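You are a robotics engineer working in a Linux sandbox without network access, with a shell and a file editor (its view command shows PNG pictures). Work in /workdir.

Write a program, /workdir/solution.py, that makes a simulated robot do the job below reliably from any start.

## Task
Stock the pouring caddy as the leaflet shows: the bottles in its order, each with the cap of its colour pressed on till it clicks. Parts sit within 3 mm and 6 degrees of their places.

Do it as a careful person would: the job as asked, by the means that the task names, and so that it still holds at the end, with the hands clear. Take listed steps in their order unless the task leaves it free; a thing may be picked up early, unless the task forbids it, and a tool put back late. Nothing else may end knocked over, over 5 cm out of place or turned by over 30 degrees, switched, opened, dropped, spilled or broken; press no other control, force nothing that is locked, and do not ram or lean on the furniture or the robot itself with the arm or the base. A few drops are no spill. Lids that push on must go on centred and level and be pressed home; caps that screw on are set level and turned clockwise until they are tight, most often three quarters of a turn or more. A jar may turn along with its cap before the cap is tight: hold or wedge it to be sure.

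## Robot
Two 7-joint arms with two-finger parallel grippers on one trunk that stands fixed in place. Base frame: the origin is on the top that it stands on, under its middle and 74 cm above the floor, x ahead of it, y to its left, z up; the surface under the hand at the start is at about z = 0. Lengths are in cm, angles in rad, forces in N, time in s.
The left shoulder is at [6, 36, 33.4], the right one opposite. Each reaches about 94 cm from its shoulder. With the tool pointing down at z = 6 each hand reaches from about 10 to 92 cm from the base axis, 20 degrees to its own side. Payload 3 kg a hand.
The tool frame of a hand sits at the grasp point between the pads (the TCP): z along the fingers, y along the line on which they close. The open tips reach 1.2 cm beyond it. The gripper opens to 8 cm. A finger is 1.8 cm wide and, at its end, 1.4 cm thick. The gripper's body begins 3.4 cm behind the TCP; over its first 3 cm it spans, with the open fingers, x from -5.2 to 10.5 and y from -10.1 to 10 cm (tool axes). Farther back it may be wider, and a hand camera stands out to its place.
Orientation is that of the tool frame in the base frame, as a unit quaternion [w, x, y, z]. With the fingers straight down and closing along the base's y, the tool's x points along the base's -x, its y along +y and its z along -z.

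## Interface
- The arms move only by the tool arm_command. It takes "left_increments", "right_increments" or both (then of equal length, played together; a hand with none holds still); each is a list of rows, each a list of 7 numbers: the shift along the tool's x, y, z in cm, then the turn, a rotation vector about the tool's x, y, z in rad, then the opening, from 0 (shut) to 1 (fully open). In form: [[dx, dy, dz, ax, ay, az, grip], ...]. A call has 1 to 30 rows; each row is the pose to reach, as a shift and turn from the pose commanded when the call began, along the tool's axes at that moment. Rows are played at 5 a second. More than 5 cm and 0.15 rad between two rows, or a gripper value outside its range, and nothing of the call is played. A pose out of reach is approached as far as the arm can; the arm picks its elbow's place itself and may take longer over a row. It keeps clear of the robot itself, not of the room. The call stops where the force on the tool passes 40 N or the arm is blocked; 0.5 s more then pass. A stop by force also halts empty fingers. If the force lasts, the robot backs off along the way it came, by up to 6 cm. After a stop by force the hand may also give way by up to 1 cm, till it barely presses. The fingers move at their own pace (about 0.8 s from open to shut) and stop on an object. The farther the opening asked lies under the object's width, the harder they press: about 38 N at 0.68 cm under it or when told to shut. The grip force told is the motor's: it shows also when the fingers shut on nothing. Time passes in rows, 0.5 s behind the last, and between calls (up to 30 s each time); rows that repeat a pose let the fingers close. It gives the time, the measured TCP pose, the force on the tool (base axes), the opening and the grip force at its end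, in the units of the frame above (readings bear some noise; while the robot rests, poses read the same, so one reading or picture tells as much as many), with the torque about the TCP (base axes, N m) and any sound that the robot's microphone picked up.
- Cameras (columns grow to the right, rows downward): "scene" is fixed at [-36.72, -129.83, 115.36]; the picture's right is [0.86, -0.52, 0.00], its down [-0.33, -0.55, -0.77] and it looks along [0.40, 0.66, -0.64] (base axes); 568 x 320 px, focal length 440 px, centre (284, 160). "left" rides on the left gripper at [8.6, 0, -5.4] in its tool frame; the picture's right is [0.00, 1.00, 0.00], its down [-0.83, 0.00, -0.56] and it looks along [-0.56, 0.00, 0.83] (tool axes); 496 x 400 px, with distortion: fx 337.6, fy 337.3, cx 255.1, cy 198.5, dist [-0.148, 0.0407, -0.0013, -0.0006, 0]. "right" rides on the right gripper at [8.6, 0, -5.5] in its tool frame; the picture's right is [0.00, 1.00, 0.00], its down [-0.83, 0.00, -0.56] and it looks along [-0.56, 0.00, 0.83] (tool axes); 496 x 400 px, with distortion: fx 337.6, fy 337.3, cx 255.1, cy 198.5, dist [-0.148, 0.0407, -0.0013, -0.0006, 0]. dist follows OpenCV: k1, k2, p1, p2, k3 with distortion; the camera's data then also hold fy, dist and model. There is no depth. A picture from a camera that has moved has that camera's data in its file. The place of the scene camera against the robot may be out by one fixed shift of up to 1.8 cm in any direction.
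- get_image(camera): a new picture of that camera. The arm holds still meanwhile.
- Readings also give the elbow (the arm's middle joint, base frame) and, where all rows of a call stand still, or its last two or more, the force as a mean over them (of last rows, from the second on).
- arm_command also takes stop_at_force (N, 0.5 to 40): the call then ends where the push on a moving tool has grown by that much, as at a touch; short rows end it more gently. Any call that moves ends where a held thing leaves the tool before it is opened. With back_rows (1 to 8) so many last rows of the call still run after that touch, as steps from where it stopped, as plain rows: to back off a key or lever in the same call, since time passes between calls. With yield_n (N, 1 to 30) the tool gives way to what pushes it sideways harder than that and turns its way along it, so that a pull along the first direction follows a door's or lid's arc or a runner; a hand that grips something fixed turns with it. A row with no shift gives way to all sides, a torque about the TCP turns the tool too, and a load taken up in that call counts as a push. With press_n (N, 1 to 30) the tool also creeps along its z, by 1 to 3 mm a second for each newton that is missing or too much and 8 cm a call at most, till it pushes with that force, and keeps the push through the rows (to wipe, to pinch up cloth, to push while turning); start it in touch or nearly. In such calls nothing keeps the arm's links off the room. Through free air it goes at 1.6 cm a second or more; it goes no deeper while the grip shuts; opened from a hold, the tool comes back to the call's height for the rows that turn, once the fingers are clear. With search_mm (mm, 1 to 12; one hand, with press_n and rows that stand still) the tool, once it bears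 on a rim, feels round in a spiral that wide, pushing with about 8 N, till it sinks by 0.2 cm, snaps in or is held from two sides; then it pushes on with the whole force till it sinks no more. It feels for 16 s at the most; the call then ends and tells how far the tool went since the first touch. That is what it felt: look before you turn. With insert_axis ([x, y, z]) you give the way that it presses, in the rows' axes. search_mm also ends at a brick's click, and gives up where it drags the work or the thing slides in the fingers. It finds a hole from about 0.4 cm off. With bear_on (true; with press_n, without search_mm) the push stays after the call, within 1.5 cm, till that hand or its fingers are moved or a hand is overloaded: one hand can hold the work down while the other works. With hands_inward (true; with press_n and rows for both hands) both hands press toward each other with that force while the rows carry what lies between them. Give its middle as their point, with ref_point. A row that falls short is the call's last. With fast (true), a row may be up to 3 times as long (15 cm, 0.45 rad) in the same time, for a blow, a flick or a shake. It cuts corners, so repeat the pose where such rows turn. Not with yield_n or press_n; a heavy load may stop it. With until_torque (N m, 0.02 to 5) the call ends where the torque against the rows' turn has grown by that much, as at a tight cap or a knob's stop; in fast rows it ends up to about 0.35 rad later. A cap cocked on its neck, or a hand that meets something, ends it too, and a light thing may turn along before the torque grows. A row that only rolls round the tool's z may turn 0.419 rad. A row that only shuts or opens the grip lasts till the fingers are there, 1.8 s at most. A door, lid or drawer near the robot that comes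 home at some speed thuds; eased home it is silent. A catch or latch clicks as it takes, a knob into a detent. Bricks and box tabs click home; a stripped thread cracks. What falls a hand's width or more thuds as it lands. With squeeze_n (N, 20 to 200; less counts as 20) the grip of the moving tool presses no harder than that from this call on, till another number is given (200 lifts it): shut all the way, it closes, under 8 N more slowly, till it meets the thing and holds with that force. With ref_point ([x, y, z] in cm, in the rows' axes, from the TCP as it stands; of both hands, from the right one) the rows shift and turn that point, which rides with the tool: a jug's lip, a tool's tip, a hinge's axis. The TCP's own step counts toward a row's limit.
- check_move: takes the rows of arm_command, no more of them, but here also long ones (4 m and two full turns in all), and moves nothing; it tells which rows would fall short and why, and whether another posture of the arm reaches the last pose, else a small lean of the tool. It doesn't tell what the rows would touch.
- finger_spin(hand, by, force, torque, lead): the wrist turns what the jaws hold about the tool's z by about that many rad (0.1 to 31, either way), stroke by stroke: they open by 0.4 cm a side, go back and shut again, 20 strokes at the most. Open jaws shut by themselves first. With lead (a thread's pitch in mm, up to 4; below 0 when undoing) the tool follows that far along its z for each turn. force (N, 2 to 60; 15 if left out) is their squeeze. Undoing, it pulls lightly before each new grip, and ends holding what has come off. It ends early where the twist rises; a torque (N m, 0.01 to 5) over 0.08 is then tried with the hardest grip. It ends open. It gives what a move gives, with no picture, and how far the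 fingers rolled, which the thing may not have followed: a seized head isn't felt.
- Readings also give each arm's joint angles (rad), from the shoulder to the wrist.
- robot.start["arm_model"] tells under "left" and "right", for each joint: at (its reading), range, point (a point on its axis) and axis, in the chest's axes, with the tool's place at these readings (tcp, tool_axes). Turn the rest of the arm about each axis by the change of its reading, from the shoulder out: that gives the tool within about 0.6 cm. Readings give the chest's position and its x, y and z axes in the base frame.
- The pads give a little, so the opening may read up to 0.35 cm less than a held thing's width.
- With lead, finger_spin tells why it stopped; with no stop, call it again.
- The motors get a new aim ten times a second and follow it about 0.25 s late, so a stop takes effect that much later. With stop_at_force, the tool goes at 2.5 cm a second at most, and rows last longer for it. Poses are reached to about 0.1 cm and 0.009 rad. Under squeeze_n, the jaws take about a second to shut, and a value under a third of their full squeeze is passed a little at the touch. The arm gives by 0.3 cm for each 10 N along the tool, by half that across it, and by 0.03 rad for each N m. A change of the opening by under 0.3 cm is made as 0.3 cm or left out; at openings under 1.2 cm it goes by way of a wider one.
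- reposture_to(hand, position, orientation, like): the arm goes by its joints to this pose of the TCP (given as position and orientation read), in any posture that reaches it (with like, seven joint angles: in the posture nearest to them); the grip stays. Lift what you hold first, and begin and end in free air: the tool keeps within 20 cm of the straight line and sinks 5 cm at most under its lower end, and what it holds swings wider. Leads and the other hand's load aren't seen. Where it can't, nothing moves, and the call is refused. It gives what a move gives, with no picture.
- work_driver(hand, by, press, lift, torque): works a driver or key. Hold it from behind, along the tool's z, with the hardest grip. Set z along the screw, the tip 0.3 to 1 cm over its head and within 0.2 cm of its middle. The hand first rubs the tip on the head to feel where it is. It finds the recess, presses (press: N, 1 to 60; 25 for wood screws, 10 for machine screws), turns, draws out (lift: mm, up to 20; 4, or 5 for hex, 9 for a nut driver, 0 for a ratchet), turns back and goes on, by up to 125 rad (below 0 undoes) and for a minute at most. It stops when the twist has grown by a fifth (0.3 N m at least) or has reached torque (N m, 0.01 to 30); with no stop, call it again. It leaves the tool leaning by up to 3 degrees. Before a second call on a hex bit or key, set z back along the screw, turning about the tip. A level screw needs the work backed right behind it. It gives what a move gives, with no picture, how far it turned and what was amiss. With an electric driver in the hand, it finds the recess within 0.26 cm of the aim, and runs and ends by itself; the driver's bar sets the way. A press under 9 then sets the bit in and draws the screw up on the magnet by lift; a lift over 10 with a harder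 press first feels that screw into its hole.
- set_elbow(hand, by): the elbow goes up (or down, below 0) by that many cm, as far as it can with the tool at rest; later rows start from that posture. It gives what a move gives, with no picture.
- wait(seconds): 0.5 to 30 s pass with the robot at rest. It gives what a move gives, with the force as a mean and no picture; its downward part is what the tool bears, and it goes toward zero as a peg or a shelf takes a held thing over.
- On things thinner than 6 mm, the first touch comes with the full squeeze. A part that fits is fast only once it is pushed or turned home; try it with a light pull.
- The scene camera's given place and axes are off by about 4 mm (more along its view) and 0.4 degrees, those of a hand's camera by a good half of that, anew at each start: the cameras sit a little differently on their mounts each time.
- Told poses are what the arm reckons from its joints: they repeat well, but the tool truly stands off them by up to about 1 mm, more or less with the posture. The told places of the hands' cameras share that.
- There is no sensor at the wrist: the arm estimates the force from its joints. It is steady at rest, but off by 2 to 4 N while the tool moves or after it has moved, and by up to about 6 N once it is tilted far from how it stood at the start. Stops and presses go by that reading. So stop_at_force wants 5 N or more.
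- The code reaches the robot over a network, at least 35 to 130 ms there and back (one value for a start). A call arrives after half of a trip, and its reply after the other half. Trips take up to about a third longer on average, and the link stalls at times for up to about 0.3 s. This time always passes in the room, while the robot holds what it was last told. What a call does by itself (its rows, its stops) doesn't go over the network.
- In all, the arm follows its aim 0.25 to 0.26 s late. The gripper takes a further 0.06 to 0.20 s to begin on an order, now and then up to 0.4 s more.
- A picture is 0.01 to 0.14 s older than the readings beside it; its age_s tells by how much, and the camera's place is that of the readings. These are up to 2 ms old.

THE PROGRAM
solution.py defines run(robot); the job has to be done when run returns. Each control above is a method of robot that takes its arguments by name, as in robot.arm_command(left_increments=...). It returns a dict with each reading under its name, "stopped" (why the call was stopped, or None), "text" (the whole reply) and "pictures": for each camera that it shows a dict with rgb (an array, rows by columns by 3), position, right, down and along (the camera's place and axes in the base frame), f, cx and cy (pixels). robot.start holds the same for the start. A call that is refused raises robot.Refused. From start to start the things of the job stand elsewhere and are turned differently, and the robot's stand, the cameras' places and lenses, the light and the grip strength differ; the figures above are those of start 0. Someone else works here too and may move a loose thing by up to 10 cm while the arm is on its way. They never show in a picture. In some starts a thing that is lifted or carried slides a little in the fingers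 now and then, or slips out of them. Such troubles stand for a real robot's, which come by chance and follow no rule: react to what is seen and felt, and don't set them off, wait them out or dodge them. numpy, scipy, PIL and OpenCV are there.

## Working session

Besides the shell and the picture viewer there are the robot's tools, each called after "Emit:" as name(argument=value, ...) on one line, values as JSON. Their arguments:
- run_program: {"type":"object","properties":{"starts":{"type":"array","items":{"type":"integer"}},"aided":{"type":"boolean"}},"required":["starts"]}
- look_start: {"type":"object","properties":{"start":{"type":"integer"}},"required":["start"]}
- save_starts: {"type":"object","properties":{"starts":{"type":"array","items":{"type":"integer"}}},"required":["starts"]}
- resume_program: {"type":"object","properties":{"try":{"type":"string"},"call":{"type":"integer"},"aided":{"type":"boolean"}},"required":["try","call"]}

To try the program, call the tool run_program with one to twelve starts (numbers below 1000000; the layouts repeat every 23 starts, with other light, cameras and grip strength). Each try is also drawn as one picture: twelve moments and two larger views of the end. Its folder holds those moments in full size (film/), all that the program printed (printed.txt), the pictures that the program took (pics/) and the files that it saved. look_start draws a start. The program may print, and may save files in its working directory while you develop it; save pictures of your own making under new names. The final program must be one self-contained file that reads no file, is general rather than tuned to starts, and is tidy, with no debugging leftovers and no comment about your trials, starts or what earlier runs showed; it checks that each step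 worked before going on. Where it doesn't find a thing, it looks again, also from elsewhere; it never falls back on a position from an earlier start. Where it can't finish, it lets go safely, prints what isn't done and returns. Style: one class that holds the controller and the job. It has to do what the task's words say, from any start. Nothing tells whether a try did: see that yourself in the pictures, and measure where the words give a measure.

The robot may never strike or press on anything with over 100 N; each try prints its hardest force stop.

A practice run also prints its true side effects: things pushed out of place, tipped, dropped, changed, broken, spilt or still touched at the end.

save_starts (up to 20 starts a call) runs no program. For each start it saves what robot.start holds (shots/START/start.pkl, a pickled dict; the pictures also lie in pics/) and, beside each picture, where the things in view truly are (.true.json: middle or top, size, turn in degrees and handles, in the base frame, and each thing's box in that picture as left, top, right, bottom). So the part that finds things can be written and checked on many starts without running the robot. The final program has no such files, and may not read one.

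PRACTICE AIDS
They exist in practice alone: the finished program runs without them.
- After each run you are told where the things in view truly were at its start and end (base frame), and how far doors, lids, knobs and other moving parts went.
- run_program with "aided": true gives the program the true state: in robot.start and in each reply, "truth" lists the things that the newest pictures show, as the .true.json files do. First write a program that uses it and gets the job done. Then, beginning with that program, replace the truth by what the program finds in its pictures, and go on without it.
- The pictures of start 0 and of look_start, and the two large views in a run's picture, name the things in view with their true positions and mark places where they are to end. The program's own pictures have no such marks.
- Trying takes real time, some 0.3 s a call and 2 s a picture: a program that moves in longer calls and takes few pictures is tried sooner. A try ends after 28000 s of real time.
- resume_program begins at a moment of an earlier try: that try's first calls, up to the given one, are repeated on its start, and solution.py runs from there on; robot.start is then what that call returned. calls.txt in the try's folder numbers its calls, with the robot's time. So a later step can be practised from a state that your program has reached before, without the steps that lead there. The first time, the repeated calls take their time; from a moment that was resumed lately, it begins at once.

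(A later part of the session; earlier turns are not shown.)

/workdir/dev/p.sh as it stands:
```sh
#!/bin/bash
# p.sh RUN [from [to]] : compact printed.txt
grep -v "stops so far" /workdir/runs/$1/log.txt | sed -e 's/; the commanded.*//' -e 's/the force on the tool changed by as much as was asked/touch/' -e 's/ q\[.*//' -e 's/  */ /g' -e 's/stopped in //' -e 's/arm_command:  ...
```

```bash
cd /workdir; cat src/70_handling.py
```

```text
    # ---- planning picks and places

    def obstacles(self, thing):
        """The solids that a hand at the thing must keep clear of, the arms aside."""
        return TRUNK + self.room_solids + self.solids(thing)

    def reach(self, hand, grip, thing, poses, costs=(0.0,), head_on=False):
        """The cheapest way to hold the thing by that grip in one of the poses: from straight above, or head on along the fingers."""
        poses = (np.array(poses)[:, None] @ thing.shape.turns).reshape(-1, 4, 4)
        tools = poses @ grip.pose
        costs = np.repeat(costs, len(thing.shape.turns)) + grip.cost + 3 * np.abs(tools[:, 2, 1]) + self.rng.uniform(0, 0.7 * self.setbacks)
        lifts = -tools[:, :3, 2] if head_on else np.tile(UP, (len(tools), 1))
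        usable = np.flatnonzero(is_over_table(tools, grip))
        if not len(usable):
            return None
        fingers, scene = np.vstack([finger_spheres(opening_for(grip)), finger_spheres(grip.width)]), Solids(self.obstacles(thing))
        for part, least, wanted in ((HAND_SPHERES, 0.25, 0.8), (fingers, 0.05, 0.3)):
            runs = np.linspace(0, thing.shape.clearing, 3)
            gaps = np.min([hand_room(shifts(run * lifts[usable]) @ tools[usable], part, scene) for run in runs], axis=0)
            costs[usable] += 3 * np.exp(-np.maximum(gaps, 0) / wanted)
            usable = usable[gaps > least]
            if not len(usable):
                return None
        postures, index = solve_postures(hand, tools[usable], 41)
        is_near_other, options = norm((poses[0] - ARM_FOOT[OTHER[hand]])[:2, 3]) < 36, []
        for park in self.parks(OTHER[hand]):
            if len(postures) and (is_near_other or not options):
                totals = costs[usable[index]] + self.effort(hand, postures, park)
                order = np.argsort(totals)
                best = np.r_[order[:300], order[300::len(order) // 400 + 1]]
                chosen = usable[index[best]]
                options += filter(None, [self.descent(hand, grip, thing, park, postures[best], poses[chosen], lifts[chosen], totals[best])])
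        return cheapest(options)

    def descent(self, hand, grip, thing, park, postures, poses, lifts, costs):
        """Of the postures that hold the thing in the poses, the cheapest to which the arm can come down."""
        scene, spheres = self.scene(hand, park, 0, thing), hand_spheres(opening_for(grip))
        gaps = arm_room(hand, postures, spheres[:7], *scene)
        if gaps.max() <= 0:
            return None
        postures, poses, lifts, costs = (values[gaps > 0] for values in (postures, poses, lifts, costs + 2 * np.exp(-np.maximum(gaps, 0) / 1.5)))
        loaded, tools = with_load(spheres, thing, grip), poses @ grip.pose
        full = CRUISE - (carry(tools[0], loaded[:, :3])[:, 2] - loaded[:, 3]).min()
        runs = np.linspace(0, max(full, 7), 13)[:, None, None]
        beyond = np.maximum(runs - thing.shape.clearing, 0)
        is_beyond = beyond.ravel() > 0
        outward = unit((tools - ARM_FOOT[hand])[:, :3, 3] * (1, 1, 0))
        for extra, slant in enumerate((0 * outward, -tools[:, :3, 2] * (1, 1, 0), outward, 2 * outward - 0.5 * UP, np.eye(3)[0] + 0 * outward)):
            paths, counts = follow(hand, postures, shifts((runs - beyond) * lifts + beyond * (UP + slant)) @ tools)
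            totals, found = costs + 0.15 * (len(runs) - counts), []
            hopeful = [option for option in np.argsort(totals) if counts[option] > 4]
            for option in hopeful[:8] + hopeful[8::6]:
                if found and totals[option] > min(found)[0]:
                    break
                path, steps = paths[option, :counts[option]], slice(counts[option])
                gaps = np.where(is_beyond[steps], arm_room(hand, path, loaded, *scene), arm_room(hand, path, spheres, *scene))
                to_thing = arm_room(hand, path, spheres, Solids(replace(thing, pose=poses[option]).solids))
                is_open = np.cumprod((gaps > np.linspace(-0.2, 0.8, 13)[steps]) & (to_thing > -0.1)) > 0
                tops = np.flatnonzero(is_open & is_beyond[steps] & (np.minimum(gaps, to_thing) > 1.5))
                if len(tops) and is_open[4]:
                    sums = costs[option] + 0.15 * (len(runs) - 1 - tops) + np.maximum.accumulate(self.aversion(hand, path, park))[tops]
                    found.append((sums.min(), option, tops[np.argmin(sums)]))
            if found:
                cost, option, top = min(found)
                return Reach(cost + min(extra, 1), hand, grip, poses[option], paths[option, top], park, lifts[option])
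        return None

    def snatches(self, cap, width):
        """Ways to get a cap out of a corner with a loose grip, whichever way it lies: random tries, of which the roomiest breed.

        In a wide grip the cap may lie nearer to one finger, which then sweeps it to the middle; lying askew, it rolls off.
        The farther it lies ahead of the pads, the likelier they are to squeeze it away.
        """
        low, high = np.array([(0, -1.1, -1.4, 1.4 - width / 2, 0.5), (2 * np.pi, 1.1, 1.4, width / 2 - 1.4, 0.85)])
        grip = Grip(shift(z=1.8) @ DOWN, width, 4 + 0.4 * width, True)
        spheres, scene = hand_spheres(opening_for(grip)), Solids(self.obstacles(cap))
        spheres, tries = np.vstack([spheres, spheres - (0, 0, CAP.clearing, 0)]), self.rng.uniform(low, high, (2000, 5))
        for count in (80, 60, 0):
            tools = shift(*cap.middle) @ turn("z", tries[:, 0]) @ shifts(tries[:, 2:]) @ turn("y", tries[:, 1]) @ DOWN
            gaps = hand_room(tools, spheres, scene) - 9 * ~is_over_table(tools, grip)
            ahead = ((cap.middle - tools[:, :3, 3]) * tools[:, :3, 2]).sum(1)
            skew, sweep = np.sin(2 * np.arccos(np.abs(tools[:, :3, 1] @ cap.pose[:3, 2]).clip(0, 1))), np.abs(tries[:, 3])
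            risks = 3 * tries[:, 2] ** 2 + 3 * (tries[:, 4] - 0.5) + 12 * np.maximum(ahead - 0.9, 0) + 0.3 * sweep + (1 + 4 * sweep) * skew
            order = np.argsort(risks / 30 - np.minimum(gaps, 0.5) + self.rng.uniform(0, 0.1, len(gaps)))
            tries = np.clip(tries[order[:count]].repeat(12, 0) + 0.04 * (high - low) * self.rng.normal(size=(12 * count, 5)), low, high)
        poses, costs = tools[order[:240]] @ inverse(grip.pose), risks[order[:240]]
        picks, stand_in = [], replace(cap, shape=replace(CAP, spins=1))
        for hand, part in itertools.product(HANDS, (0, 1)):
            if pick := self.reach(hand, grip, stand_in, poses[part::2], costs[part::2], True):
                tool = pick.pose @ grip.pose
                swept = shift(*tool[:3, 1] * (tool[:3, 1] @ (tool[:3, 3] - cap.middle))) @ cap.pose
                picks.append(pick._replace(pose=swept, grip=grip._replace(pose=inverse(swept) @ tool)))
        return picks

    def reach_seat(self, hand, grip, thing):
        """Like reach, for the thing's seat; what slides in far may be let go above it."""
        if grip.loose or not self.is_ready(thing):
            return None
        drops = np.arange(0, thing.shape.drop + 0.1, 0.5)
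        return self.reach(hand, grip, thing, [shift(z=drop) @ thing.goal for drop in drops], drops)

    def free_places(self, thing, avoid=()):
        """Places on the table where the thing can be put down, the roomy ones near the caddy first."""
        clearance = CELL * ndimage.distance_transform_edt(np.pad(self.free, 1))[1:-1:10, 1:-1:10].ravel()
        places = self.grid[::10, ::10].reshape(-1, 3)
        around_it = Solids(self.solids(thing) + TRUNK + FOOT_ZONES + [drum(14, 0, 5, shift(*place)) for place in avoid])
        clearance = np.minimum(clearance, around_it.room(places[:, None] + UP, np.array([7.0])) + 7)
        order = np.argsort(0.5 * norm(places - self.grid.mean((0, 1))) - 4 * clearance + np.abs(places[:, 0] - 35))
        chosen = []
        for place in places[order][clearance[order] > min(thing.shape.radius, 4) + 2]:
            if all(norm(place - other) > 9 for other in chosen):
                chosen.append(place)
        return chosen[:10]

    def reach_stopover(self, hand, grip, thing, avoid=()):
        """A way to put the thing down: best so that it can be seated from there, else as near to its usual rest as may be."""
        finishers, options = self.finishers(thing), []
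        rank, drops = thing.shape.best_rest(grip), 0.3 * np.arange(2 + min(self.misses, 2))
        for place in self.free_places(thing, avoid):
            for rest in thing.shape.rests[rank:max(rank + 1, 2)] or thing.shape.rests[:2]:
                for angle in around(1 if thing.shape.spins == ROUND and abs(rest[2, 2]) > 0.9 else 8):
                    pose = shift(*place) @ turn("z", angle) @ rest
                    if put := self.reach(hand, grip, thing, [shift(z=drop) @ pose for drop in drops], 10 * drops):
                        takes = filter(None, (self.reach(*finisher, thing, [pose], head_on=True) for finisher in finishers))
                        options.append(put._replace(cost=put.cost + min((take.cost for take in takes), default=30 + rest[2, 2] ** 2)))
            if sum(option.cost < 30 or rank or not finishers for option in options) > 2:
                break
        return cheapest(options)

    def finishers(self, thing):
        """The hands and the usual grips with which the thing can be seated."""
        return [(hand, grip) for hand in HANDS for grip in thing.shape.grips if self.reach_seat(hand, grip, thing)]

    def plan_pick(self, thing, avoid=()):
        """The best way to take the thing: so that it can be seated at once, else, or to clear some places, for a stopover."""
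        picks = []
        for choice in (thing.shape.grips, thing.shape.spare_grips):
            direct = []
            for grip, hand in itertools.product(sorted(choice, key=lambda grip: grip.cost), HANDS):
                if direct and 2 * grip.cost + 2 > min(direct)[0]:
                    break
                if norm(((thing.pose @ grip.pose)[:3, 3] - thing.middle)[:2]) > thing.shape.lever:
                    continue
                if pick := self.reach(hand, grip, thing, [thing.pose], head_on=thing.base is None):
                    picks.append(pick)
                    if put := not avoid and self.reach_seat(hand, grip, thing):
                        direct.append((pick.cost + put.cost, len(picks) - 1))
            if direct:
                return picks[min(direct)[1]]
            if any(pick.cost < 9 and not thing.shape.best_rest(pick.grip) for pick in picks):
                break
        else:
            for width in (2.8, 5.0, 7.1) if thing.shape is CAP else ():
                if width < 3 or min((pick.cost for pick in picks), default=99) > 14:
                    picks += self.snatches(thing, width)
        for pick in sorted(picks, key=lambda pick: pick.cost + 6 * thing.shape.best_rest(pick.grip))[:6]:
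            if self.reach_stopover(pick.hand, pick.grip, thing, avoid):
                return pick
        return None

    def plan_drag(self, thing):
        """A way to set the shut fingers on a thing and a pull that takes it to where there is more room: the best of random tries."""
        grip, scene, own = Grip(DOWN, 0, 0), Solids(self.obstacles(thing) + FOOT_ZONES), Solids(thing.solids)
        spheres, skin = hand_spheres(opening_for(grip)), carry(thing.pose, thing.shape.skin) + 0.4 * UP
        spins, tilts, ways, lengths = self.rng.uniform((0, -0.5, 0, 1), (2 * np.pi, 0.9, 2 * np.pi, 9), (3000, 4)).T
        tools = shift(*thing.middle) @ turn("z", spins) @ turn("y", tilts) @ DOWN @ shift(z=-1.2)
        pulls, sunk = turn("z", ways)[:, :3, 0] * lengths[:, None], np.arange(len(tools))
        while len(sunk):
            tools[sunk, 2, 3] += 0.1
            sunk = sunk[own.room(carry(tools[sunk], spheres[:, :3]), spheres[:, 3]) < 0.25]
        costs = 2 * np.abs(tilts) - scene.room((thing.middle + pulls)[:, None] + UP, np.array([7.0])) + 0.1 * norm(thing.middle + pulls - self.grid.mean((0, 1)))
        usable, least = np.argsort(costs), min(scene.room(skin[None], np.zeros(1))[0], 0.2) - 0.05
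        for share in (0, 0.15, 0.3, 0.5, 0.75, 1):
            runs = share * pulls[usable, None]
            usable = usable[(scene.room(skin + runs, np.zeros(1)) > least) & (scene.room(carry(tools[usable], spheres[:, :3]) + runs - 0.3 * UP, spheres[:, 3]) > 0)]
        fingertip = Thing(Shape("spot", [Part(np.zeros((1, 3)))], [drum(0, 0, 0)], spins=1), "")
        for index, hand in itertools.product(usable[:40], HANDS):
            if way := self.reach(hand, grip, fingertip, [tools[index] @ DOWN], head_on=False):
                start = tool_at(hand, way.posture)
                legs = [np.linspace(a, b, 8)[1:, None] for a, b in ((start, tools[index]), (tools[index], shift(*pulls[index]) @ tools[index]))]
                path, count = follow(hand, way.posture[None], np.vstack(legs))
                if count == 14 and arm_room(hand, path[0], spheres[:7], *self.scene(hand, way.park, 0, thing)).min() > 0:
                    return way, pulls[index]
        return None

    # ---- picking and placing

    def held(self):
        """The load, as it is now in the hand."""
        return replace(self.load.thing, pose=self.tool(self.load.hand) @ inverse(self.load.grip.pose))

    def settle(self, hand, goal, point, tolerance):
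        """Nudges the tool until a point that rides with it is where it would be with the tool at the goal."""
        for _ in range(4):
            tool = self.tool(hand)
            miss = (carry(goal, [point]) - carry(tool, [point]))[0]
            if norm(miss * (1, 1, 0.4)) < tolerance:
                break
            self.glide(hand, shift(*0.8 * miss) @ tool)

    def check_load(self):
        thing, hand, grip = self.load
        if not (1.3 if grip.loose else max(grip.width - 0.5, 0.08)) < self.read(hand, "finger_gap") < grip.width + 0.3:
            self.last_seen[thing] = self.held()
            self.load = None
            raise Setback(f"the {thing} is not in the fingers")

    def pick(self, thing, way):
        _, hand, grip, pose, posture, park, lift = way
        hold, clearing = inverse(thing.pose) @ pose @ grip.pose, thing.shape.clearing
        self.travel(hand, posture, park)
        self.review(self.picture(hand), thing)
        if norm((thing.pose @ hold - pose @ grip.pose)[:3, 3]) > 1.2:
            raise Setback(f"the {thing} has shifted")
        self.opening[hand] = opening_for(grip)
        self.come_down(hand, thing.pose @ hold, lift, clearing)
        self.review(self.picture(hand), thing)
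        goal = thing.pose @ hold
        is_shallow = thing.shape in PLATES and grip.width > 1 and not thing.base
        above = shift(z=0.25 * is_shallow) @ goal
        self.approach(hand, shift(*(clearing - 0.5) * lift) @ above, above, stride=0.7, stop_at_force=7)
        self.settle(hand, above, np.zeros(3), 0.13)
        if is_shallow:
            self.glide(hand, shift(z=-0.25) @ goal, stride=0.06, stop_at_force=5)
        slack = inverse(goal) @ self.tool(hand)
        self.set_fingers(hand, 0, squeeze_n=thing.shape.squeeze)
        self.load = Load(thing, hand, grip._replace(pose=grip.pose @ shift(slack[0, 3], 0, slack[2, 3])))
        self.missed[thing].append(thing.pose)
        self.move(thing, None)
        thing.base, self.misses = None, 0
        self.check_load()
        self.missed[thing].clear()
        self.rise(hand)
        self.check_load()

    def aim(self, host):
        """Looks at the load and at what it goes into, and corrects where both are taken to be."""
        thing, hand, grip = self.load
        picture = self.picture(hand)
        self.check_load()
        spin = 0.01 * (thing.shape.spins < ROUND)
        axes = shift(*picture.tool[:3, 3]) @ turn("z", heading(picture.tool[:3, 1]) - np.pi / 2)
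        kept, slid, swung = (0.015, 0.015, 0.02, 0.008, 0.012, spin), (0.06, 0.03, 0.5, 0.01, 0.04, spin), (0.1, 0.02, 0.1, 0.008, 0.12, spin)
        found = clearest(*(sight(self.held(), [picture], self.solids(), spread, axes, TRUST) for spread in (kept, slid, swung)))
        if found.score > 0.4 * thing.shape.sure and not grip.loose:
            self.load = Load(thing, hand, grip._replace(pose=inverse(found.pose) @ picture.tool))
        self.review(picture, self.caddy)
        if host and host.base:
            spread = np.add(sliding(host, 0.04), (0, 0, 0.02, 0, 0, 0))
            self.move(host, fit(host, [picture], self.solids(host) + self.held().solids, spread).pose)

    def check_grip(self):
        """Lets the other hand look how a plate has swung between the pads; its own hand sees it only edge on."""
        thing, hand, grip = self.load
        tool = self.tool(hand)
        headings = heading(tool[:3, 1]) + np.add.outer((0, np.pi), np.linspace(-0.7, 0.7, 5)).ravel()
        picture = self.look(self.held().probes, 30, (1.1, 1.25, 1.4), headings, hands=[OTHER[hand]])
        found = best_of(sight(self.held(), [picture], self.solids(), (0.2, 0.1, 0.3, 0, swing, 0), tool, TRUST) for swing in (0.05, 0.15))
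        if found.score > thing.shape.sure:
            moved = six_of(inverse(tool) @ found.pose @ grip.pose) * (1, 0, 1, 0, 1, 0)
            self.load = Load(thing, hand, grip._replace(pose=grip.pose @ inverse(motion(moved))))

    def edge_in(self, rim):
        """Works a sharp-edged load over the rim, one corner first; where that meets the rim, it tries a little to the side.

        Tells if the arm had the room to cant the load.
        """
        thing, hand, grip = self.load
        corners, steps = (np.array(column) for column in zip(*thing.shape.ways_in))
        tools = rim @ steps @ grip.pose
        canted = follow(hand, np.tile(self.posture(hand), (len(tools), 1)), [tools[:, 1]] * 2)[0][:, -1]
        gaps = np.minimum(arm_room(hand, canted, hand_spheres(grip.width), *self.scene(hand, self.posture(OTHER[hand]), 0)), 20 * limit_room(canted).min(1) - 1)
        gaps[follow(hand, canted, [tools[:, 1]])[1] == 0] = -9
        if gaps.max() < 0:
            return False
        merits = np.minimum(gaps, 1) - 0.1 * norm((corners - grip.pose[:3, 3])[:, :2]) + self.rng.uniform(0, 0.7 * self.misses, len(gaps))
        best = np.argmax(merits - 99 * (gaps < 0))
        aside = unit(np.cross(UP, rim[:3, :3] @ corners[best]))
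        for count, offset in enumerate(self.rng.normal(0, 0.04 * min(self.misses, 3)) + np.array((0, 0.1, -0.1, 0.2, -0.2, 0.3, -0.3))):
            goal = shift(*offset * aside) @ tools[best, 0]
            self.approach(hand, shift(z=0.5 * bool(count)) @ self.tool(hand), goal, stride=0.7)
            self.settle(hand, goal, carry(inverse(grip.pose), [corners[best]])[0], 0.045)
            _, dipped, pressed, upright, centred = tools[best] @ inverse(tools[best, 0]) @ self.tool(hand)
            if not self.glide(hand, dipped, stride=0.2, stop_at_force=6) and (self.tool(hand) - dipped)[2, 3] < 0.125:
                self.glide(hand, pressed, stride=0.2, start=dipped)
                if not self.glide(hand, upright, centred, stride=0.2, start=pressed, stop_at_force=12):
                    return True
                break
        raise Setback(f"the {thing} does not go in")

    def lower(self, pose, force):
        """Lowers the load to that pose or until it meets that force, and tells how far it stays off."""
        hand = self.load.hand
        self.glide(hand, shift(z=pose[2, 3] - self.held().pose[2, 3] - 0.1) @ self.tool(hand), stride=0.4, stop_at_force=force)
        self.check_load()
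        off = (self.held().pose - pose)[:3, 3]
        return off[2] if norm(off[:2]) < 0.7 else np.inf

    def slide_in(self, pose, entry):
        """Lowers the load to that pose; where it meets a rim, it feels for the opening."""
        thing, hand, _ = self.load
        slack = np.clip(entry / 2, 0.4, 0.8)
        if (height := self.lower(pose, 7)) > slack:
            if height > entry - 0.6 > 0 and thing.shape not in PLATES:
                self.play(hand, np.zeros((2, 6)), press_n=8, search_mm=min(4 + 2 * self.misses, 9), insert_axis=(-self.tool(hand)[2, :3]).tolist())
                self.check_load()
            if self.lower(pose, 14) > (slack if entry else 1.4):
                raise Setback(f"the {thing} does not go in")

    def press_on(self):
        """Presses the cap in the fingers down, ever harder, until it clicks."""
        cap, hand, _ = self.load
        for force in (22, 30, 37):
            if "snap" not in self.heard:
                self.glide(hand, shift(z=-1.8) @ self.tool(hand), stride=0.15, stop_at_force=force)
        if "snap" not in self.heard:
            raise Setback(f"the {cap} has not clicked")

    def place(self, put, host):
        """Brings the load down as planned, into the host or onto the table, and lets go."""
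        thing, hand, grip = self.load
        local = inverse(host.pose) @ put.pose if host else put.pose
        entry = thing.shape.entry - (put.pose - thing.goal)[2, 3] if host else 0
        self.travel(hand, put.posture, put.park)
        for height in (thing.shape.clearing, entry + 0.35 if host else 1.5):
            self.aim(host)
            pose = host.pose @ local if host else local
            self.come_down(hand, pose @ self.load.grip.pose, UP, height)
        is_canted = host and thing.shape.corner and (self.misses != 2 or thing.shape in PLATES)
        if not (is_canted and self.edge_in(shift(z=entry) @ pose)):
            self.settle(hand, shift(z=height) @ pose @ self.load.grip.pose, inverse(self.load.grip.pose)[:3, 3], 0.045 if host else 0.3)
        self.heard = ""
        self.slide_in(pose, entry)
        if host and thing.shape is CAP:
            self.press_on()
            self.done.add(thing)
        self.release(thing.goal if host else pose, host)
        if not host and (grip.loose or self.misses):
            self.move(thing, None)

    def release(self, pose, base):
        """Lets go of the load, which is in that pose, and takes the hand up."""
        thing, hand, grip = self.load
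        self.set_fingers(hand, opening_for(grip))
        self.load, thing.base = None, base
        self.move(thing, pose)
        self.rise(hand)
        self.set_fingers(hand, FULL_GAP)

    def let_go(self):
        """Sets the load down as it is held: on a free place if the arm gets there, else where it is."""
        thing, hand, grip = self.load
        grounded = shift(z=-carry(self.held().pose, thing.shape.points)[:, 2].min()) @ self.held().pose
        centred = shift(*-self.held().middle[:2]) @ grounded
        poses = [shift(*place) @ turn("z", angle) @ centred for place in self.free_places(thing)[:4] for angle in around(4)]
        with suppress(Setback):
            if put := poses and self.reach(hand, grip, thing, poses, np.zeros(len(poses))):
                self.travel(hand, put.posture, put.park)
                grounded = put.pose
        with suppress(Setback):
            self.come_down(hand, grounded @ grip.pose, UP, 0, stop_at_force=7)
        self.release(self.held().pose, None)
        self.move(thing, None)

    def drag(self, thing, way, pull):
        """Presses lightly on a thing with the shut fingers and pulls it along."""
        hand = way.hand
        self.travel(hand, way.posture, way.park)
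        self.review(self.picture(hand), thing)
        self.opening[hand] = 0.0
        self.come_down(hand, way.pose @ way.grip.pose, UP, 0.5)
        self.glide(hand, shift(z=-1.3) @ self.tool(hand), stride=0.15, stop_at_force=5)
        pressed = shift(z=-0.2) @ self.tool(hand)
        self.glide(hand, pressed, shift(*pull) @ pressed, stride=0.7, stop_at_force=18)
        self.move(thing, shift(*(self.tool(hand) - pressed)[:3, 3]) @ thing.pose)
        thing.base = None

    def blockers(self, thing):
        """The fewest of the nearest loose things without which the thing could be picked up, the farthest of them first."""
        loose = [other for other in self.stock if other.pose is not None and other.base is None and other is not thing]
        near = sorted((other for other in loose if norm(other.middle - thing.middle) < 22), key=lambda other: norm(other.middle - thing.middle))
        poses, count = [other.pose for other in near], len(near)
        for other in near:
            other.pose = None
        while count and self.plan_pick(thing):
            count -= 1
            near[count].pose = poses[count]
        for other, pose in zip(near, poses):
            other.pose = pose
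        return near[count::-1] if count < len(near) else []

    def take(self, thing):
        """Picks the thing up. If it is hemmed in, picks up what is in the way instead, or else drags it free."""
        if way := self.plan_pick(thing):
            return self.pick(thing, way)
        for other in self.blockers(thing):
            if way := self.plan_pick(other, [thing.middle]):
                return self.pick(other, way)
        self.missed[thing].append(thing.pose)
        if dragging := self.plan_drag(thing):
            self.drag(thing, *dragging)
        self.move(thing, None)
        raise Setback(f"the {thing} had to be dragged free" if dragging else f"neither hand can get at the {thing}")

    def deliver(self, due):
        """Seats the load if it is the thing that is due and the grip allows it, else puts it down on the table."""
        if self.misses and self.load.thing.shape in PLATES:
            with suppress(Setback):
                self.check_grip()
        thing, hand, grip = self.load
        seat = thing is due and self.reach_seat(hand, grip, thing)
        avoid = [] if thing is due else [due.middle]
        is_balky = self.misses > (6 if thing.shape in PLATES else 2)
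        if stopover := (not seat or is_balky or thing in self.unfaced) and self.reach_stopover(hand, grip, thing, avoid):
            self.place(stopover, None)
        elif seat:
            self.place(seat, thing.host)
        else:
            self.let_go()
            raise Setback(f"there was no good place for the {thing}")
```

```bash
cd /workdir; cat src/20_arms.py; cat src/80_job.py; X=zzzz W=200 bash dev/b.sh 029_start69 270 330 | head -40
```

```text
# ---------------------------------------------------------------------------------- the arms

HANDS = ("left", "right")
OTHER = {"left": "right", "right": "left"}
ARM_FOOT = {"left": shift(6, 36, 0.1), "right": shift(6, -36, 0.1)}
# The left arm is the mirror image of the right one, which the following figures describe.
MIRROR = {"left": np.diag([1.0, -1, 1, 1]), "right": np.eye(4)}
# Each link's frame in that of the link before, and how joint readings map to their turns.
LINK_STEPS = [shift(*offset) @ turn("x", twist * np.pi / 2) for offset, twist in (
    ((0, 0, 33.3), 0), ((0, 0, 0), -1), ((0, -31.6, 0), 1), ((8.25, 0, 0), 1),
    ((-8.25, 38.4, 0), -1), ((0, 0, 0), 1), ((8.8, 0, 0), 1))]
JOINT_SIGN = np.array([1, 1, 1, -1, 1, -1, 1])
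JOINT_ZERO = np.pi * np.array([0, 0, 0, 0, 0, 1, 0.25])
TOOL_STEP = shift(z=20.72) @ turn("z", 0.75 * np.pi)
JOINT_LOW = np.array([-2.86, -1.72, -2.86, 0.45, -2.86, -0.57, -3.64])
JOINT_HIGH = np.array([2.86, 1.72, 2.86, 3.03, 2.86, 2.45, 2.07])
# Out of the way, pointing sideways, with the shoulder's housing set along x or along y.
PARKS = np.array([[-1.3, -0.1, 0, 1.9, 0, 1.3, -0.8], [0, -0.2, -1.4, 1.9, 0, 1.3, -0.8]])
DRAWN_IN = np.array([0, -0.25, 0, 2.3, 0, 1.2, 0])  # The hand is high and near, whichever way the arm points.
DOWN = turn("y", np.pi)
CAMERA = shift(8.57, 0, -5.54) @ turn("y", -0.5974) @ turn("z", np.pi / 2)
FULL_GAP = 8.0


def beads(start, end, radius, count):
    return [(*point, radius) for point in np.linspace(start, end, count)]


LINK_SPHERES = {
    1: [(0, 0, -15.9, 5.5), (0, 0, -11.2, 4.9), (0, -1.1, -6.4, 4.8), (0, -3.2, -2.1, 5.7), (0, -8, 1.5, 5.7), (0, -3, 0, 5.6)],
    2: [(0, -1.7, 7.5, 6.1), (0, -3.4, 4.4, 6.0), (0, -7, 1.9, 5.8)] + beads((0, -11, 0), (0, -19, 0), 5.8, 3),
    3: beads((0, 0, -12), (0, 0, -8), 5.8, 2) + beads((3, 2, -4), (8.25, 6, 0), 5.8, 3),
    4: beads((0, 0, 6), (-5, 4, 2), 5.8, 3) + beads((-8.25, 8, 0), (-8.25, 12, 0), 5.8, 2),
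    5: (beads((0, 0, -26), (0, 2, -20), 5.8, 3) + beads((0, 6, -16), (0, 6.3, -13), 4.2, 2)
        + beads((0, 6, -8.9), (0, 7.4, -4.6), 3.4, 2) + [(0, 4, 0, 5.1), (0, 8.1, 0.6, 4.8)]),
    6: [(-1.7, -1.2, 0.9, 5.2), (5, 0, 0, 5.3)] + beads((9, -2.9, 0), (8.4, 4.4, 0), 4.6, 3)}
HAND_SPHERES = np.array(
    beads((0, 0, -13.3), (0, 0, -16), 4.6, 2) + beads((0, -6.8, -12.7), (0, 6.8, -12.7), 2.2, 5)
    + [bead for z in (-5.8, -8.0, -10.0) for bead in beads((0, -8, z), (0, 8, z), 2.3, 9)]
    + [bead for x in (-1.1, 1.1) for bead in beads((x, -9.2, -4.45), (x, 9.2, -4.45), 1.05, 13)]
    + [bead for y in (-0.9, 0.9) for bead in beads((-4.3, y, -5.2), (-4.3, y, -7.4), 1.15, 3)]
    + beads((3.5, 0, -9.1), (7.2, 0, -7.6), 0.9, 3) + [(9.2, 0, -6.6, 2.1)])
FINGER_SPHERES = np.array(
    [(x, y, z, 0.48) for x in (-0.45, 0.45) for y in (0.48, 0.95) for z in (0.72, -0.05)]
    + [(x, 0.7, 1.1, 0.1) for x in (-0.8, 0.8)]
    + [(x, y, z, r) for x in (-0.4, 0.4) for y, z, r in ((1.4, -1.0, 0.6), (1.9, -1.9, 0.7))] + [(0, 1.8, -2.8, 1.0)])
# The arms' feet and columns, and the camera mast between them.
TRUNK = [solid for foot in ARM_FOOT.values() for solid in (
    drum(7.3, 0, 4, foot), drum(6.1, 0, 20, foot),
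    box((-15.5, -9.5, 0), (1, 9.5, 1.5), foot), box((-14, -7.5, 0), (0, 7.5, 11), foot))] + [
    drum(4.9, 0, 8), box((-11, -2.8, 8), (7.5, 2.8, 11.2)), box((-45, -2.5, 11), (2.5, 2.5, 110))]
# The robot will not bring a hand or a link within this berth of its other links, or of a zone round each foot.
BERTH = 1.75
FOOT_ZONES = [drum(8.9, 0, 14.1, foot)._replace(pad=BERTH) for foot in ARM_FOOT.values()]


def link_frames(hand, postures):
    """For each posture the frames of the seven links (1 to 7) and of the tool (8)."""
    turns = turn("z", np.atleast_2d(postures) * JOINT_SIGN + JOINT_ZERO)
    frames = [np.broadcast_to(ARM_FOOT[hand] @ MIRROR[hand], (len(turns), 4, 4))]
    for joint, step in enumerate(LINK_STEPS):
        frames.append(frames[-1] @ step @ turns[:, joint])
    return np.stack(frames + [frames[-1] @ TOOL_STEP @ MIRROR[hand]], axis=1)


def tool_at(hand, posture):
    return link_frames(hand, posture)[0, 8]


def link_spheres(frames, links):
    spheres = [np.array(LINK_SPHERES[link]) for link in links]
    centres = [carry(frames[:, link], own[:, :3]) for link, own in zip(links, spheres)]
    return np.concatenate(centres, axis=1), np.concatenate(spheres)[:, 3]


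def finger_spheres(gap):
    finger = FINGER_SPHERES + (0, gap / 2, 0, 0)
    return np.vstack([finger, finger * (1, -1, 1, 1)])


def hand_spheres(gap):
    return np.vstack([HAND_SPHERES, finger_spheres(gap)])


def arm_solids(hand, posture, ahead=1.2):
    """The links, and the gripper as a box that ends so far ahead of the TCP."""
    frames = link_frames(hand, posture)
    centres, radii = link_spheres(frames, LINK_SPHERES)
    return balls(np.c_[centres[0], radii]) + [box((-5.3, -10.3, -18), (11, 10.3, ahead), frames[0, 8])]


def finger_solids(tool, gap):
    return [box(low, high, tool @ turn("z", side) @ shift(y=gap / 2)) for side in (0, np.pi) for low, high in (
        ((-0.9, 0, -0.55), (0.9, 1.4, 1.2)), ((-1, 0.7, -1.6), (1, 2.3, -0.55)), ((-1.05, 0, -3.4), (1.05, 2.7, -1.6)))]


def outer_room(frames, spheres, solids):
    """For each posture the gap from the arm, with a margin, and from the tool's spheres to the solids."""
    return np.minimum(solids.room(*link_spheres(frames, range(2, 7))) - 0.8, solids.room(carry(frames[:, 8], spheres[:, :3]), spheres[:, 3]))


def guarded(spheres):
    """The radii with which the robot reckons for its berth: the camera, far out along x, is slimmer than its sphere."""
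    return spheres[:, 3] - 0.9 * (spheres[:, 0] > 9)


def hand_room(tools, spheres, solids):
    """For each tool pose the gap from the spheres to the solids and, with a little grace, to the zones round the feet."""
    centres = carry(tools, spheres[:, :3])
    return np.minimum(solids.room(centres, spheres[:, 3]), Solids(FOOT_ZONES).room(centres, guarded(spheres)) + 0.2)


def inner_room(frames, spheres, zones):
    """For each posture the gap beyond the berth from the arm to itself and to the zones; a load needs no berth."""
    bare = len(HAND_SPHERES) + 2 * len(FINGER_SPHERES)
    (upper, upper_radii), (wrist, wrist_radii) = link_spheres(frames, (1, 2)), link_spheres(frames, (5, 6))
    gripper, radii = carry(frames[:, 8], spheres[:, :3]), spheres[:, 3] + BERTH * (np.arange(len(spheres)) < bare)
    far, far_radii = np.hstack([wrist[:, 3:], gripper]), np.r_[wrist_radii[3:] + BERTH, radii]
    return np.min([sphere_gap(far, far_radii, upper, upper_radii), sphere_gap(gripper[:, 7:], spheres[7:, 3], wrist[:, :5], wrist_radii[:5]),
                   zones.room(gripper[:, :bare], guarded(spheres[:bare])), zones.room(*link_spheres(frames, range(3, 7)))], axis=0)


def arm_room(hand, postures, spheres, solids, zones=None):
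    """For each posture the room to spare; that toward the robot's own berth counts double, since it does no harm to meet it."""
    frames = link_frames(hand, postures)
    return np.minimum(outer_room(frames, spheres, solids), 2 * inner_room(frames, spheres, zones) if zones else np.inf)


def limit_room(postures):
    return np.minimum(postures - JOINT_LOW, JOINT_HIGH - postures)


def solve_postures(hand, tools, steps=65):
    """The postures that reach each tool pose, sampled over the last joint: (postures, pose index)."""
    last = np.linspace(-2.8, 2.8, steps)
    wrist = (MIRROR[hand] @ tools @ MIRROR[hand] @ inverse(TOOL_STEP))[:, None] @ inverse(LINK_STEPS[6] @ turn("z", last))
    index, last = np.repeat(np.arange(len(tools)), steps), np.tile(last, len(tools))
    wrist = wrist.reshape(-1, 4, 4)
    shoulder = np.einsum("nab,na->nb", wrist[:, :3, :3], (ARM_FOOT["right"] @ LINK_STEPS[0])[:3, 3] - wrist[:, :3, 3])
    upper, fore = np.hypot(31.6, 8.25), np.hypot(38.4, 8.25)
    with np.errstate(invalid="ignore"):
        elbow = (np.arccos((upper ** 2 + fore ** 2 - norm(shoulder) ** 2) / (2 * upper * fore))
                 - np.pi - np.arctan(8.25 / 31.6) - np.arctan(8.25 / 38.4))
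        across = 8.25 - 8.25 * np.cos(elbow) - 31.6 * np.sin(elbow)
        along = 8.25 * np.sin(elbow) - 31.6 * np.cos(elbow) - 38.4
        roll = np.arcsin(shoulder[:, 2] / across)
    real = np.isfinite(roll)
    index, last, wrist, shoulder, elbow, across, along, roll = (
        values[real] for values in (index, last, wrist, shoulder, elbow, across, along, roll))
    found = []
    for fifth in (roll, np.pi - roll):
        sixth = np.arctan2(along, across * np.cos(fifth)) - np.arctan2(shoulder[:, 1], shoulder[:, 0])
        chain = LINK_STEPS[3] @ turn("z", elbow) @ LINK_STEPS[4] @ turn("z", fifth) @ LINK_STEPS[5] @ turn("z", sixth)
        axes = wrist[:, :3, :3] @ np.swapaxes(chain[:, :3, :3], 1, 2)
        for side in (1, -1):
            found.append(np.c_[np.arctan2(side * axes[:, 1, 2], side * axes[:, 0, 2]), side * lean(axes),
                               np.arctan2(side * axes[:, 2, 1], -side * axes[:, 2, 0]), elbow, fifth, sixth, last])
    middle = (JOINT_LOW + JOINT_HIGH) / 2
    postures = ((np.vstack(found) - JOINT_ZERO) * JOINT_SIGN - middle + np.pi) % (2 * np.pi) - np.pi + middle
    allowed = limit_room(postures).min(1) > 0.04
    return postures[allowed], np.tile(index, 4)[allowed]


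def posture_cost(postures, start):
    """Low for postures that are near the start, far from the limits and not contorted."""
    return (0.5 * np.abs(postures - start).max(-1) + 1.5 * np.exp(-limit_room(postures) / 0.12).sum(-1)
            + np.abs(postures) @ (0.05, 0.1, 0.25, 0, 0.15, 0, 0))


def follow(hand, postures, legs):
    """For each posture those through which the tool reaches its pose of each leg in turn, and how many legs it can follow."""
    path, sound = [], []
    for goals in legs:
        for _ in range(2):
            frames = link_frames(hand, postures)
            tools = frames[:, 8]
            error = np.c_[(goals - tools)[:, :3, 3] / 100, np.cross(tools[:, :3, :3], goals[:, :3, :3], axis=1).sum(2) / 2]
            axes = frames[:, 1:8, :3, 2] * JOINT_SIGN[:, None] * np.linalg.det(MIRROR[hand])
            levers = np.dstack([np.cross(axes, tools[:, None, :3, 3] - frames[:, 1:8, :3, 3]) / 100, axes])
            step = (levers @ np.linalg.solve(np.swapaxes(levers, 1, 2) @ levers + 1e-4 * np.eye(6), error[..., None]))[..., 0]
            postures = postures + step
        path.append(postures)
        sound.append((np.abs(step).max(1) < 0.02) & (limit_room(postures).min(1) > 0.03))
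    return np.stack(path, axis=1), np.cumprod(sound, axis=0).sum(0)


def advance(origins, targets, spare):
    """The share of the way from each origin to its target over which there is room to spare."""
    steps = np.ceil(np.abs(targets - origins).max(1) / 0.035).clip(1)
    done, going = np.zeros(len(steps)), np.arange(len(steps))
    while len(going):
        shares = np.minimum((done[going, None] + np.arange(1, 5)) / steps[going, None], 1)
        ahead = origins[going, None] + shares[..., None] * (targets - origins)[going, None]
        gains = np.cumprod(spare(ahead.reshape(-1, 7)).reshape(-1, 4) >= 0, axis=1).sum(1)
        done[going] += gains
        going = going[(gains == 4) & (done[going] < steps[going])]
    return np.minimum(done / steps, 1)


def straighten(points, spare):
    """A chain of postures without those that can be left out."""
    if len(points) < 3:
        return points
    shares = advance(np.tile(points[0], (len(points) - 2, 1)), np.array(points[2:]), spare)
    return points[:1] + straighten(points[np.flatnonzero(np.r_[1, shares] == 1)[-1] + 1:], spare)


def join(ends, vias, spare):
    """A chain of postures between the two ends, or None: from both, trails grow toward ever new vias until they meet at one."""
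    if advance(ends[:1], ends[1:], spare) == 1:
        return list(ends)
    trees = [[[end]] for end in ends]
    for stage in range(1, 21):
        tips = [np.array([trail[-1] for trail in trails]) for trails in trees]
        targets, arrivals = vias(stage, tips), []
        for trails, own in zip(trees, tips):
            nearest = norm(targets[:, None] - own).argmin(1)
            ways, shares = targets - own[nearest], advance(own[nearest], targets, spare)
            arrivals.append([trails[index] if share == 1 else None for index, share in zip(nearest, shares)])
            trails += [trails[index] + [own[index] + (share if share == 1 else 0.8 * share) * way]
                       for index, share, way in zip(nearest, shares, ways) if share * norm(way) > 0.15]
        for target, there, back in zip(targets, *arrivals):
            if there and back:
                return straighten(there + [target] + back[::-1], spare)
    return None


    # ---- the job

    def is_ready(self, thing):
        """Tells if what the thing belongs in or on is in its own place."""
        return thing.host.pose is not None and (thing.host is self.caddy or thing.host in self.done)

    def is_seated(self, thing):
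        """Tells if the thing was last seen in its seat."""
        if thing.pose is None or thing.base is not thing.host or thing.shape is CAP:
            return False
        off = inverse(thing.goal) @ thing.pose
        return norm(off[:3, 3] * (0.6, 0.6, 1) if thing in self.done else off[:3, 3]) < 0.35 and lean(off) < 0.09

    def recover(self):
        """Gets the hands clear of the table after a setback."""
        for hand in HANDS:
            if self.carries(hand):
                with suppress(Setback):
                    self.check_load()
            if not self.load and self.opening[hand] == 0:
                self.set_fingers(hand, max(self.read(hand, "finger_gap") + 0.8, 1.3))
            self.rise(hand)
            if not self.load and self.opening[hand] < FULL_GAP:
                self.set_fingers(hand, FULL_GAP)

    def check_seat(self, thing, pictures):
        """Counts the thing as done if the pictures show it in its seat; else it is stuck or lost."""
        is_seen = self.note(thing, self.sight_seated(thing, pictures), thing.host)
        if is_seen and self.is_seated(thing):
            self.done.add(thing)
            self.move(thing, thing.goal)
        else:
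            self.done.discard(thing)
            self.move(thing, thing.pose if is_seen else None)

    def step(self, thing):
        """Takes the thing one move nearer to its seat."""
        self.find_lost(thing)
        if not self.load and thing in self.unfaced:
            self.face(thing)
        if self.is_seated(thing):
            self.done.add(thing)
            return
        if not self.load:
            self.take(thing)
        hand, is_due = self.load.hand, self.load.thing is thing
        self.deliver(thing)
        if is_due and thing.base and thing not in self.done:
            self.move(thing, None)
            picture = self.picture(hand)
            self.review(picture, self.caddy)
            self.check_seat(thing, [picture])

    def put_in(self, thing):
        """Works on a thing until it is in its seat, cannot be found or has been tried often enough."""
        self.setbacks = 0
        for _ in range(ATTEMPTS):
            if self.reading["clock"] > TIME_LIMIT:
                raise Setback("the job takes too long")
            try:
                self.step(thing)
            except Setback as setback:
                print(f"{thing}: {setback}")
                self.setbacks, self.misses = self.setbacks + 1, self.misses + 1
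                self.recover()
            if thing in self.done or {thing, self.caddy} & self.given_up:
                break
        if self.load:
            self.let_go()

    def inspect(self):
        """Checks that all that has been put in the caddy is still in its seat; a cap has been checked by its click."""
        if pictures := self.caddy.pose is not None and self.look_round(self.caddy.middle[:2], 38):
            self.refit_caddy(pictures)
            for thing in self.stock:
                if thing in self.done and thing.shape is not CAP and self.is_ready(thing):
                    self.check_seat(thing, pictures)

    def start_up(self):
        """Lifts both hands and draws them back from whatever stands ahead."""
        for hand in HANDS:
            self.calibrate(hand, self.robot.start["pictures"][hand])
            pose = self.tool(hand)
            pose[2, 3] = max(pose[2, 3], 39)
            self.glide(hand, pose)
            pose[0, 3] = min(pose[0, 3], 44)
            self.glide(hand, pose)

    def work(self):
        try:
            self.start_up()
            self.survey()
            for _ in range(PASSES):
                self.given_up.clear()
                for thing in self.stock:
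                    if thing not in self.done and (thing.host is self.caddy or thing.host in self.done):
                        self.put_in(thing)
                self.inspect()
                if self.done == set(self.stock):
                    break
            for hand in HANDS:
                self.park(hand, self.parks(hand)[0])
        except Setback as setback:
            print(f"Stopped: {setback}")
            if self.load:
                self.let_go()
        for thing in self.stock:
            if thing not in self.done:
                print(f"Not done: the {thing} is not in its place.")


def run(robot):
    CaddyStocker(robot).work()
 [270] aim [0.54 0.55 0.55] gap 1.56 dgrip [-0.01 0. -0.02] [0.09 0.05 -0.09] dhost [-0.07 0.06 0.03] green bottle err [-0.02 -0. 0.03] tilt 0
 [273] aim [0.56 0.56 0.56] gap 1.56 dgrip [-0. 0. -0.01] [0.05 0.18 -0.05] dhost [0.12 -0.02 0.04] green bottle err [0.1 -0.03 0.07] tilt 0
 [274] settle x0 miss [0.03 0.02 -0.02] rot [0.12 0.05 0.01] 
 [275] STOP row 6 (left hand): touch
 [276] STOP row 8 (left hand): touch
 [276] HEARD snap
 [276] release at [0.11 -0.03 0.08] F [1.2 -1.2 2.4]
== [279] t=426 real=540 red cap
 [283] resight red cap 0.59 d [0. 0.12 -0.1 1.16 -0. 0. ]
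 [283] face red cap [-0.24 0. ] lean 90 -> 90 red cap err [-0.2 -0.28 -0.05] tilt 90
no pick for red cap [17.4 -36.78 0.85]
 [283] pick red cap [17.4 -36.78 0.85] left lean 33 w7.1 cost 20.2
 [283] pick red cap [17.4 -36.78 0.85] left lean 33 w5.0 cost 19.4
 [283] pick red cap [17.4 -36.78 0.85] left lean 33 w2.8 cost 20.6
 [283] pick red cap [17.4 -36.78 0.85] left lean 32 w5.0 cost 19.7
 [283] pick sky measuring cup [22.78 -36.21 2.4 ] left lean 35 w3.8 cost 4.7
 [295] resight red cap 0.63 d [0. -0.1 0.41 2.58 0. -0. ]
 [298] resight red cap 0.66 d [0. 0.04 -0.08 -0.47 0. 0. ]
 [299] settle x0 miss [-0.01 -0.03 0.02] rot [0.1 -0.2 -0.09] red cap err [-0.02 0.01 -0.05] tilt 90
 [301] put stopover [50. 32.23 0. ] cost 4.0
 [305] aim [0.42 0.46 0.41] gap 3.74 dgrip [0. 0. -0.05] [0.04 -0.13 0.03] dhost None sky measuring cup err [0.09 -0.01 0.08] tilt 0 
 [308] aim [0.48 0.5 0.49] gap 3.74 dgrip [0.01 0. -0.01] [0.03 0.15 0.02] dhost None sky measuring cup err [0.1 -0.03 0.03] tilt 0 
 [309] settle x0 miss [0.04 -0.02 -0.07] rot [0.07 -0.43 0.05] 
 [310] STOP row 5 (left hand): touch
 [310] release at [22.56 42.28 -1.05] F [-0.4 -0.8 2.3]
== [313] t=518 real=718 red cap
 [313] pick red cap [17.58 -36.49 0.85] left lean 32 w5.0 cost 18.6
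 [318] resight red cap 0.74 d [0. 0.09 -0.05 0.21 0. -0. ]
 [321] resight red cap 0.66 d [0. 0.51 -0.08 5.27 0. -0. ]
 [322] settle x0 miss [0.02 0.07 0.01] rot [-0.11 -0.28 0.04] red cap err [-0.53 0.03 -0.05] tilt 90
 [324] put stopover [34. 33.43 0.85] cost 12.5
 [329] aim [0.42 0.69 0.64] gap 2.38 dgrip [0. 0. 0.] [0. -0. -0.] dhost None red cap err [0.29 0.19 -0.55] tilt 100 
```

```bash
cd /workdir; rm -rf src_ctx16; cp -r src src_ctx16; python3 dev/build.py final; python3 dev/lint.py solution.py; cp solution.py dev/final_ctx16.py; python3 dev/build.py dev; wc solution.py; cat dev/build.py; cat dev/sb.py; cat dev/b.sh
```

```text
2134 lines
unknown attrs {'FAR'}
2341 lines
  2340  15767 129667 solution.py
"usage: build.py final | dev [only=0,1,2] [resume=RUN:CALL (my numbering)] [exp=FILE]"
import sys,glob,pickle,base64,zlib
src=''.join(open(f).read() for f in sorted(glob.glob('/workdir/src/[0-9]*.py')))
if sys.argv[1]=='dev':
    o=dict(a.split('=') for a in sys.argv[2:]); src+=open('/workdir/dev/hook.py').read()
    src+=f"_ONLY = {eval('['+o['only']+']') if 'only' in o else None}\n"
    if 'resume' in o:
        run,call=o['resume'].split(':'); call=int(call); d=pickle.load(open(f'/workdir/runs/{run}/rec.pkl','rb'))
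        k=max(n for n in d['states'] if n<=call); st=d['states'][k]; log=d['log'][:call-d['first']+1]
        for n,note in d['notes']:
            if k<n<=call: st.update(note)
        for nm,kw,r in log:
            if isinstance(r,dict): st['reading'].update({a:b for a,b in r.items() if a not in('pictures','truth')})
            for h in('left','right'):
                if h+'_increments' in kw: st['opening'][h]=kw[h+'_increments'][-1][6]*8
        theirs=d.get('skew',0); theirs+=sum(isinstance(r,str) for _,_,r in log)
        print('resume_program call =',call-theirs)
        src+=f"_FIRST = {call-theirs}\n_STATE = _pickle.loads(_zlib.decompress(_b64.b64decode({base64.b64encode(zlib.compress(pickle.dumps(st)))!r})))\n"
    else: src+="_FIRST, _STATE = 0, None\n"
    if 'exp' in o: src+=open(o['exp']).read()
compile(src,'s','exec'); open('/workdir/solution.py','w').write(src); print(len(src.split('\n')),'lines')
"sb.py RUNPREFIX : setbacks per start, collapsed"
import sys,glob,re,itertools
for d in sorted(glob.glob(f'/workdir/runs/{sys.argv[1]}_start*'),key=lambda d:int(d.split('start')[1])):
    n=0; ev=[]
    for l in open(d+'/log.txt'):
        m=re.match(r'(== | +)\[(\d+)\]',l)
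        if m: n=m.group(2)
        if 'thud' in l: ev.append((n,'THUD'))
        elif l.startswith('survey') and "missing []" not in l: ev.append((n,l.split('caddy')[0].strip()))
        elif 'seated False' in l: ev.append((n,'unseated'))
        elif re.match(r'[a-z]+ [a-z ]+: ',l) and not l.startswith(('survey','not done')):
            t,w=l.strip().split(': ',1); w=w.replace('the '+t,'it').replace('neither hand can take it to its place','NOPLAN').replace('is no longer where it was','GONE').replace('is not in the fingers','EMPTY').replace('stopped in row','row').split('; the commanded')[0]
            ev.append((n,f'{t}: {w[:70]}'))
        elif 'Error' in l: ev.append((n,l.strip()[:60]))
    print(d.split('_')[-1],' | '.join(f'[{g[0][0]}] {k}'+(f' x{len(g)}' if len(g)>1 else '') for k,g in ((k,list(g)) for k,g in itertools.groupby(ev,key=lambda e:e[1]))))
#!/bin/bash
# b.sh RUN a b : brief log
W=${W:-135} /workdir/dev/p.sh $1 $2 $3 | grep -v "${X:-resight\|settle\|^==\|edge at\|TEXT\|neither\|release}" | sed 's/^ \[[0-9]*\] no pick/no pick/' | awk '!/^no pick/ || !s[$0]++' | uniq
```

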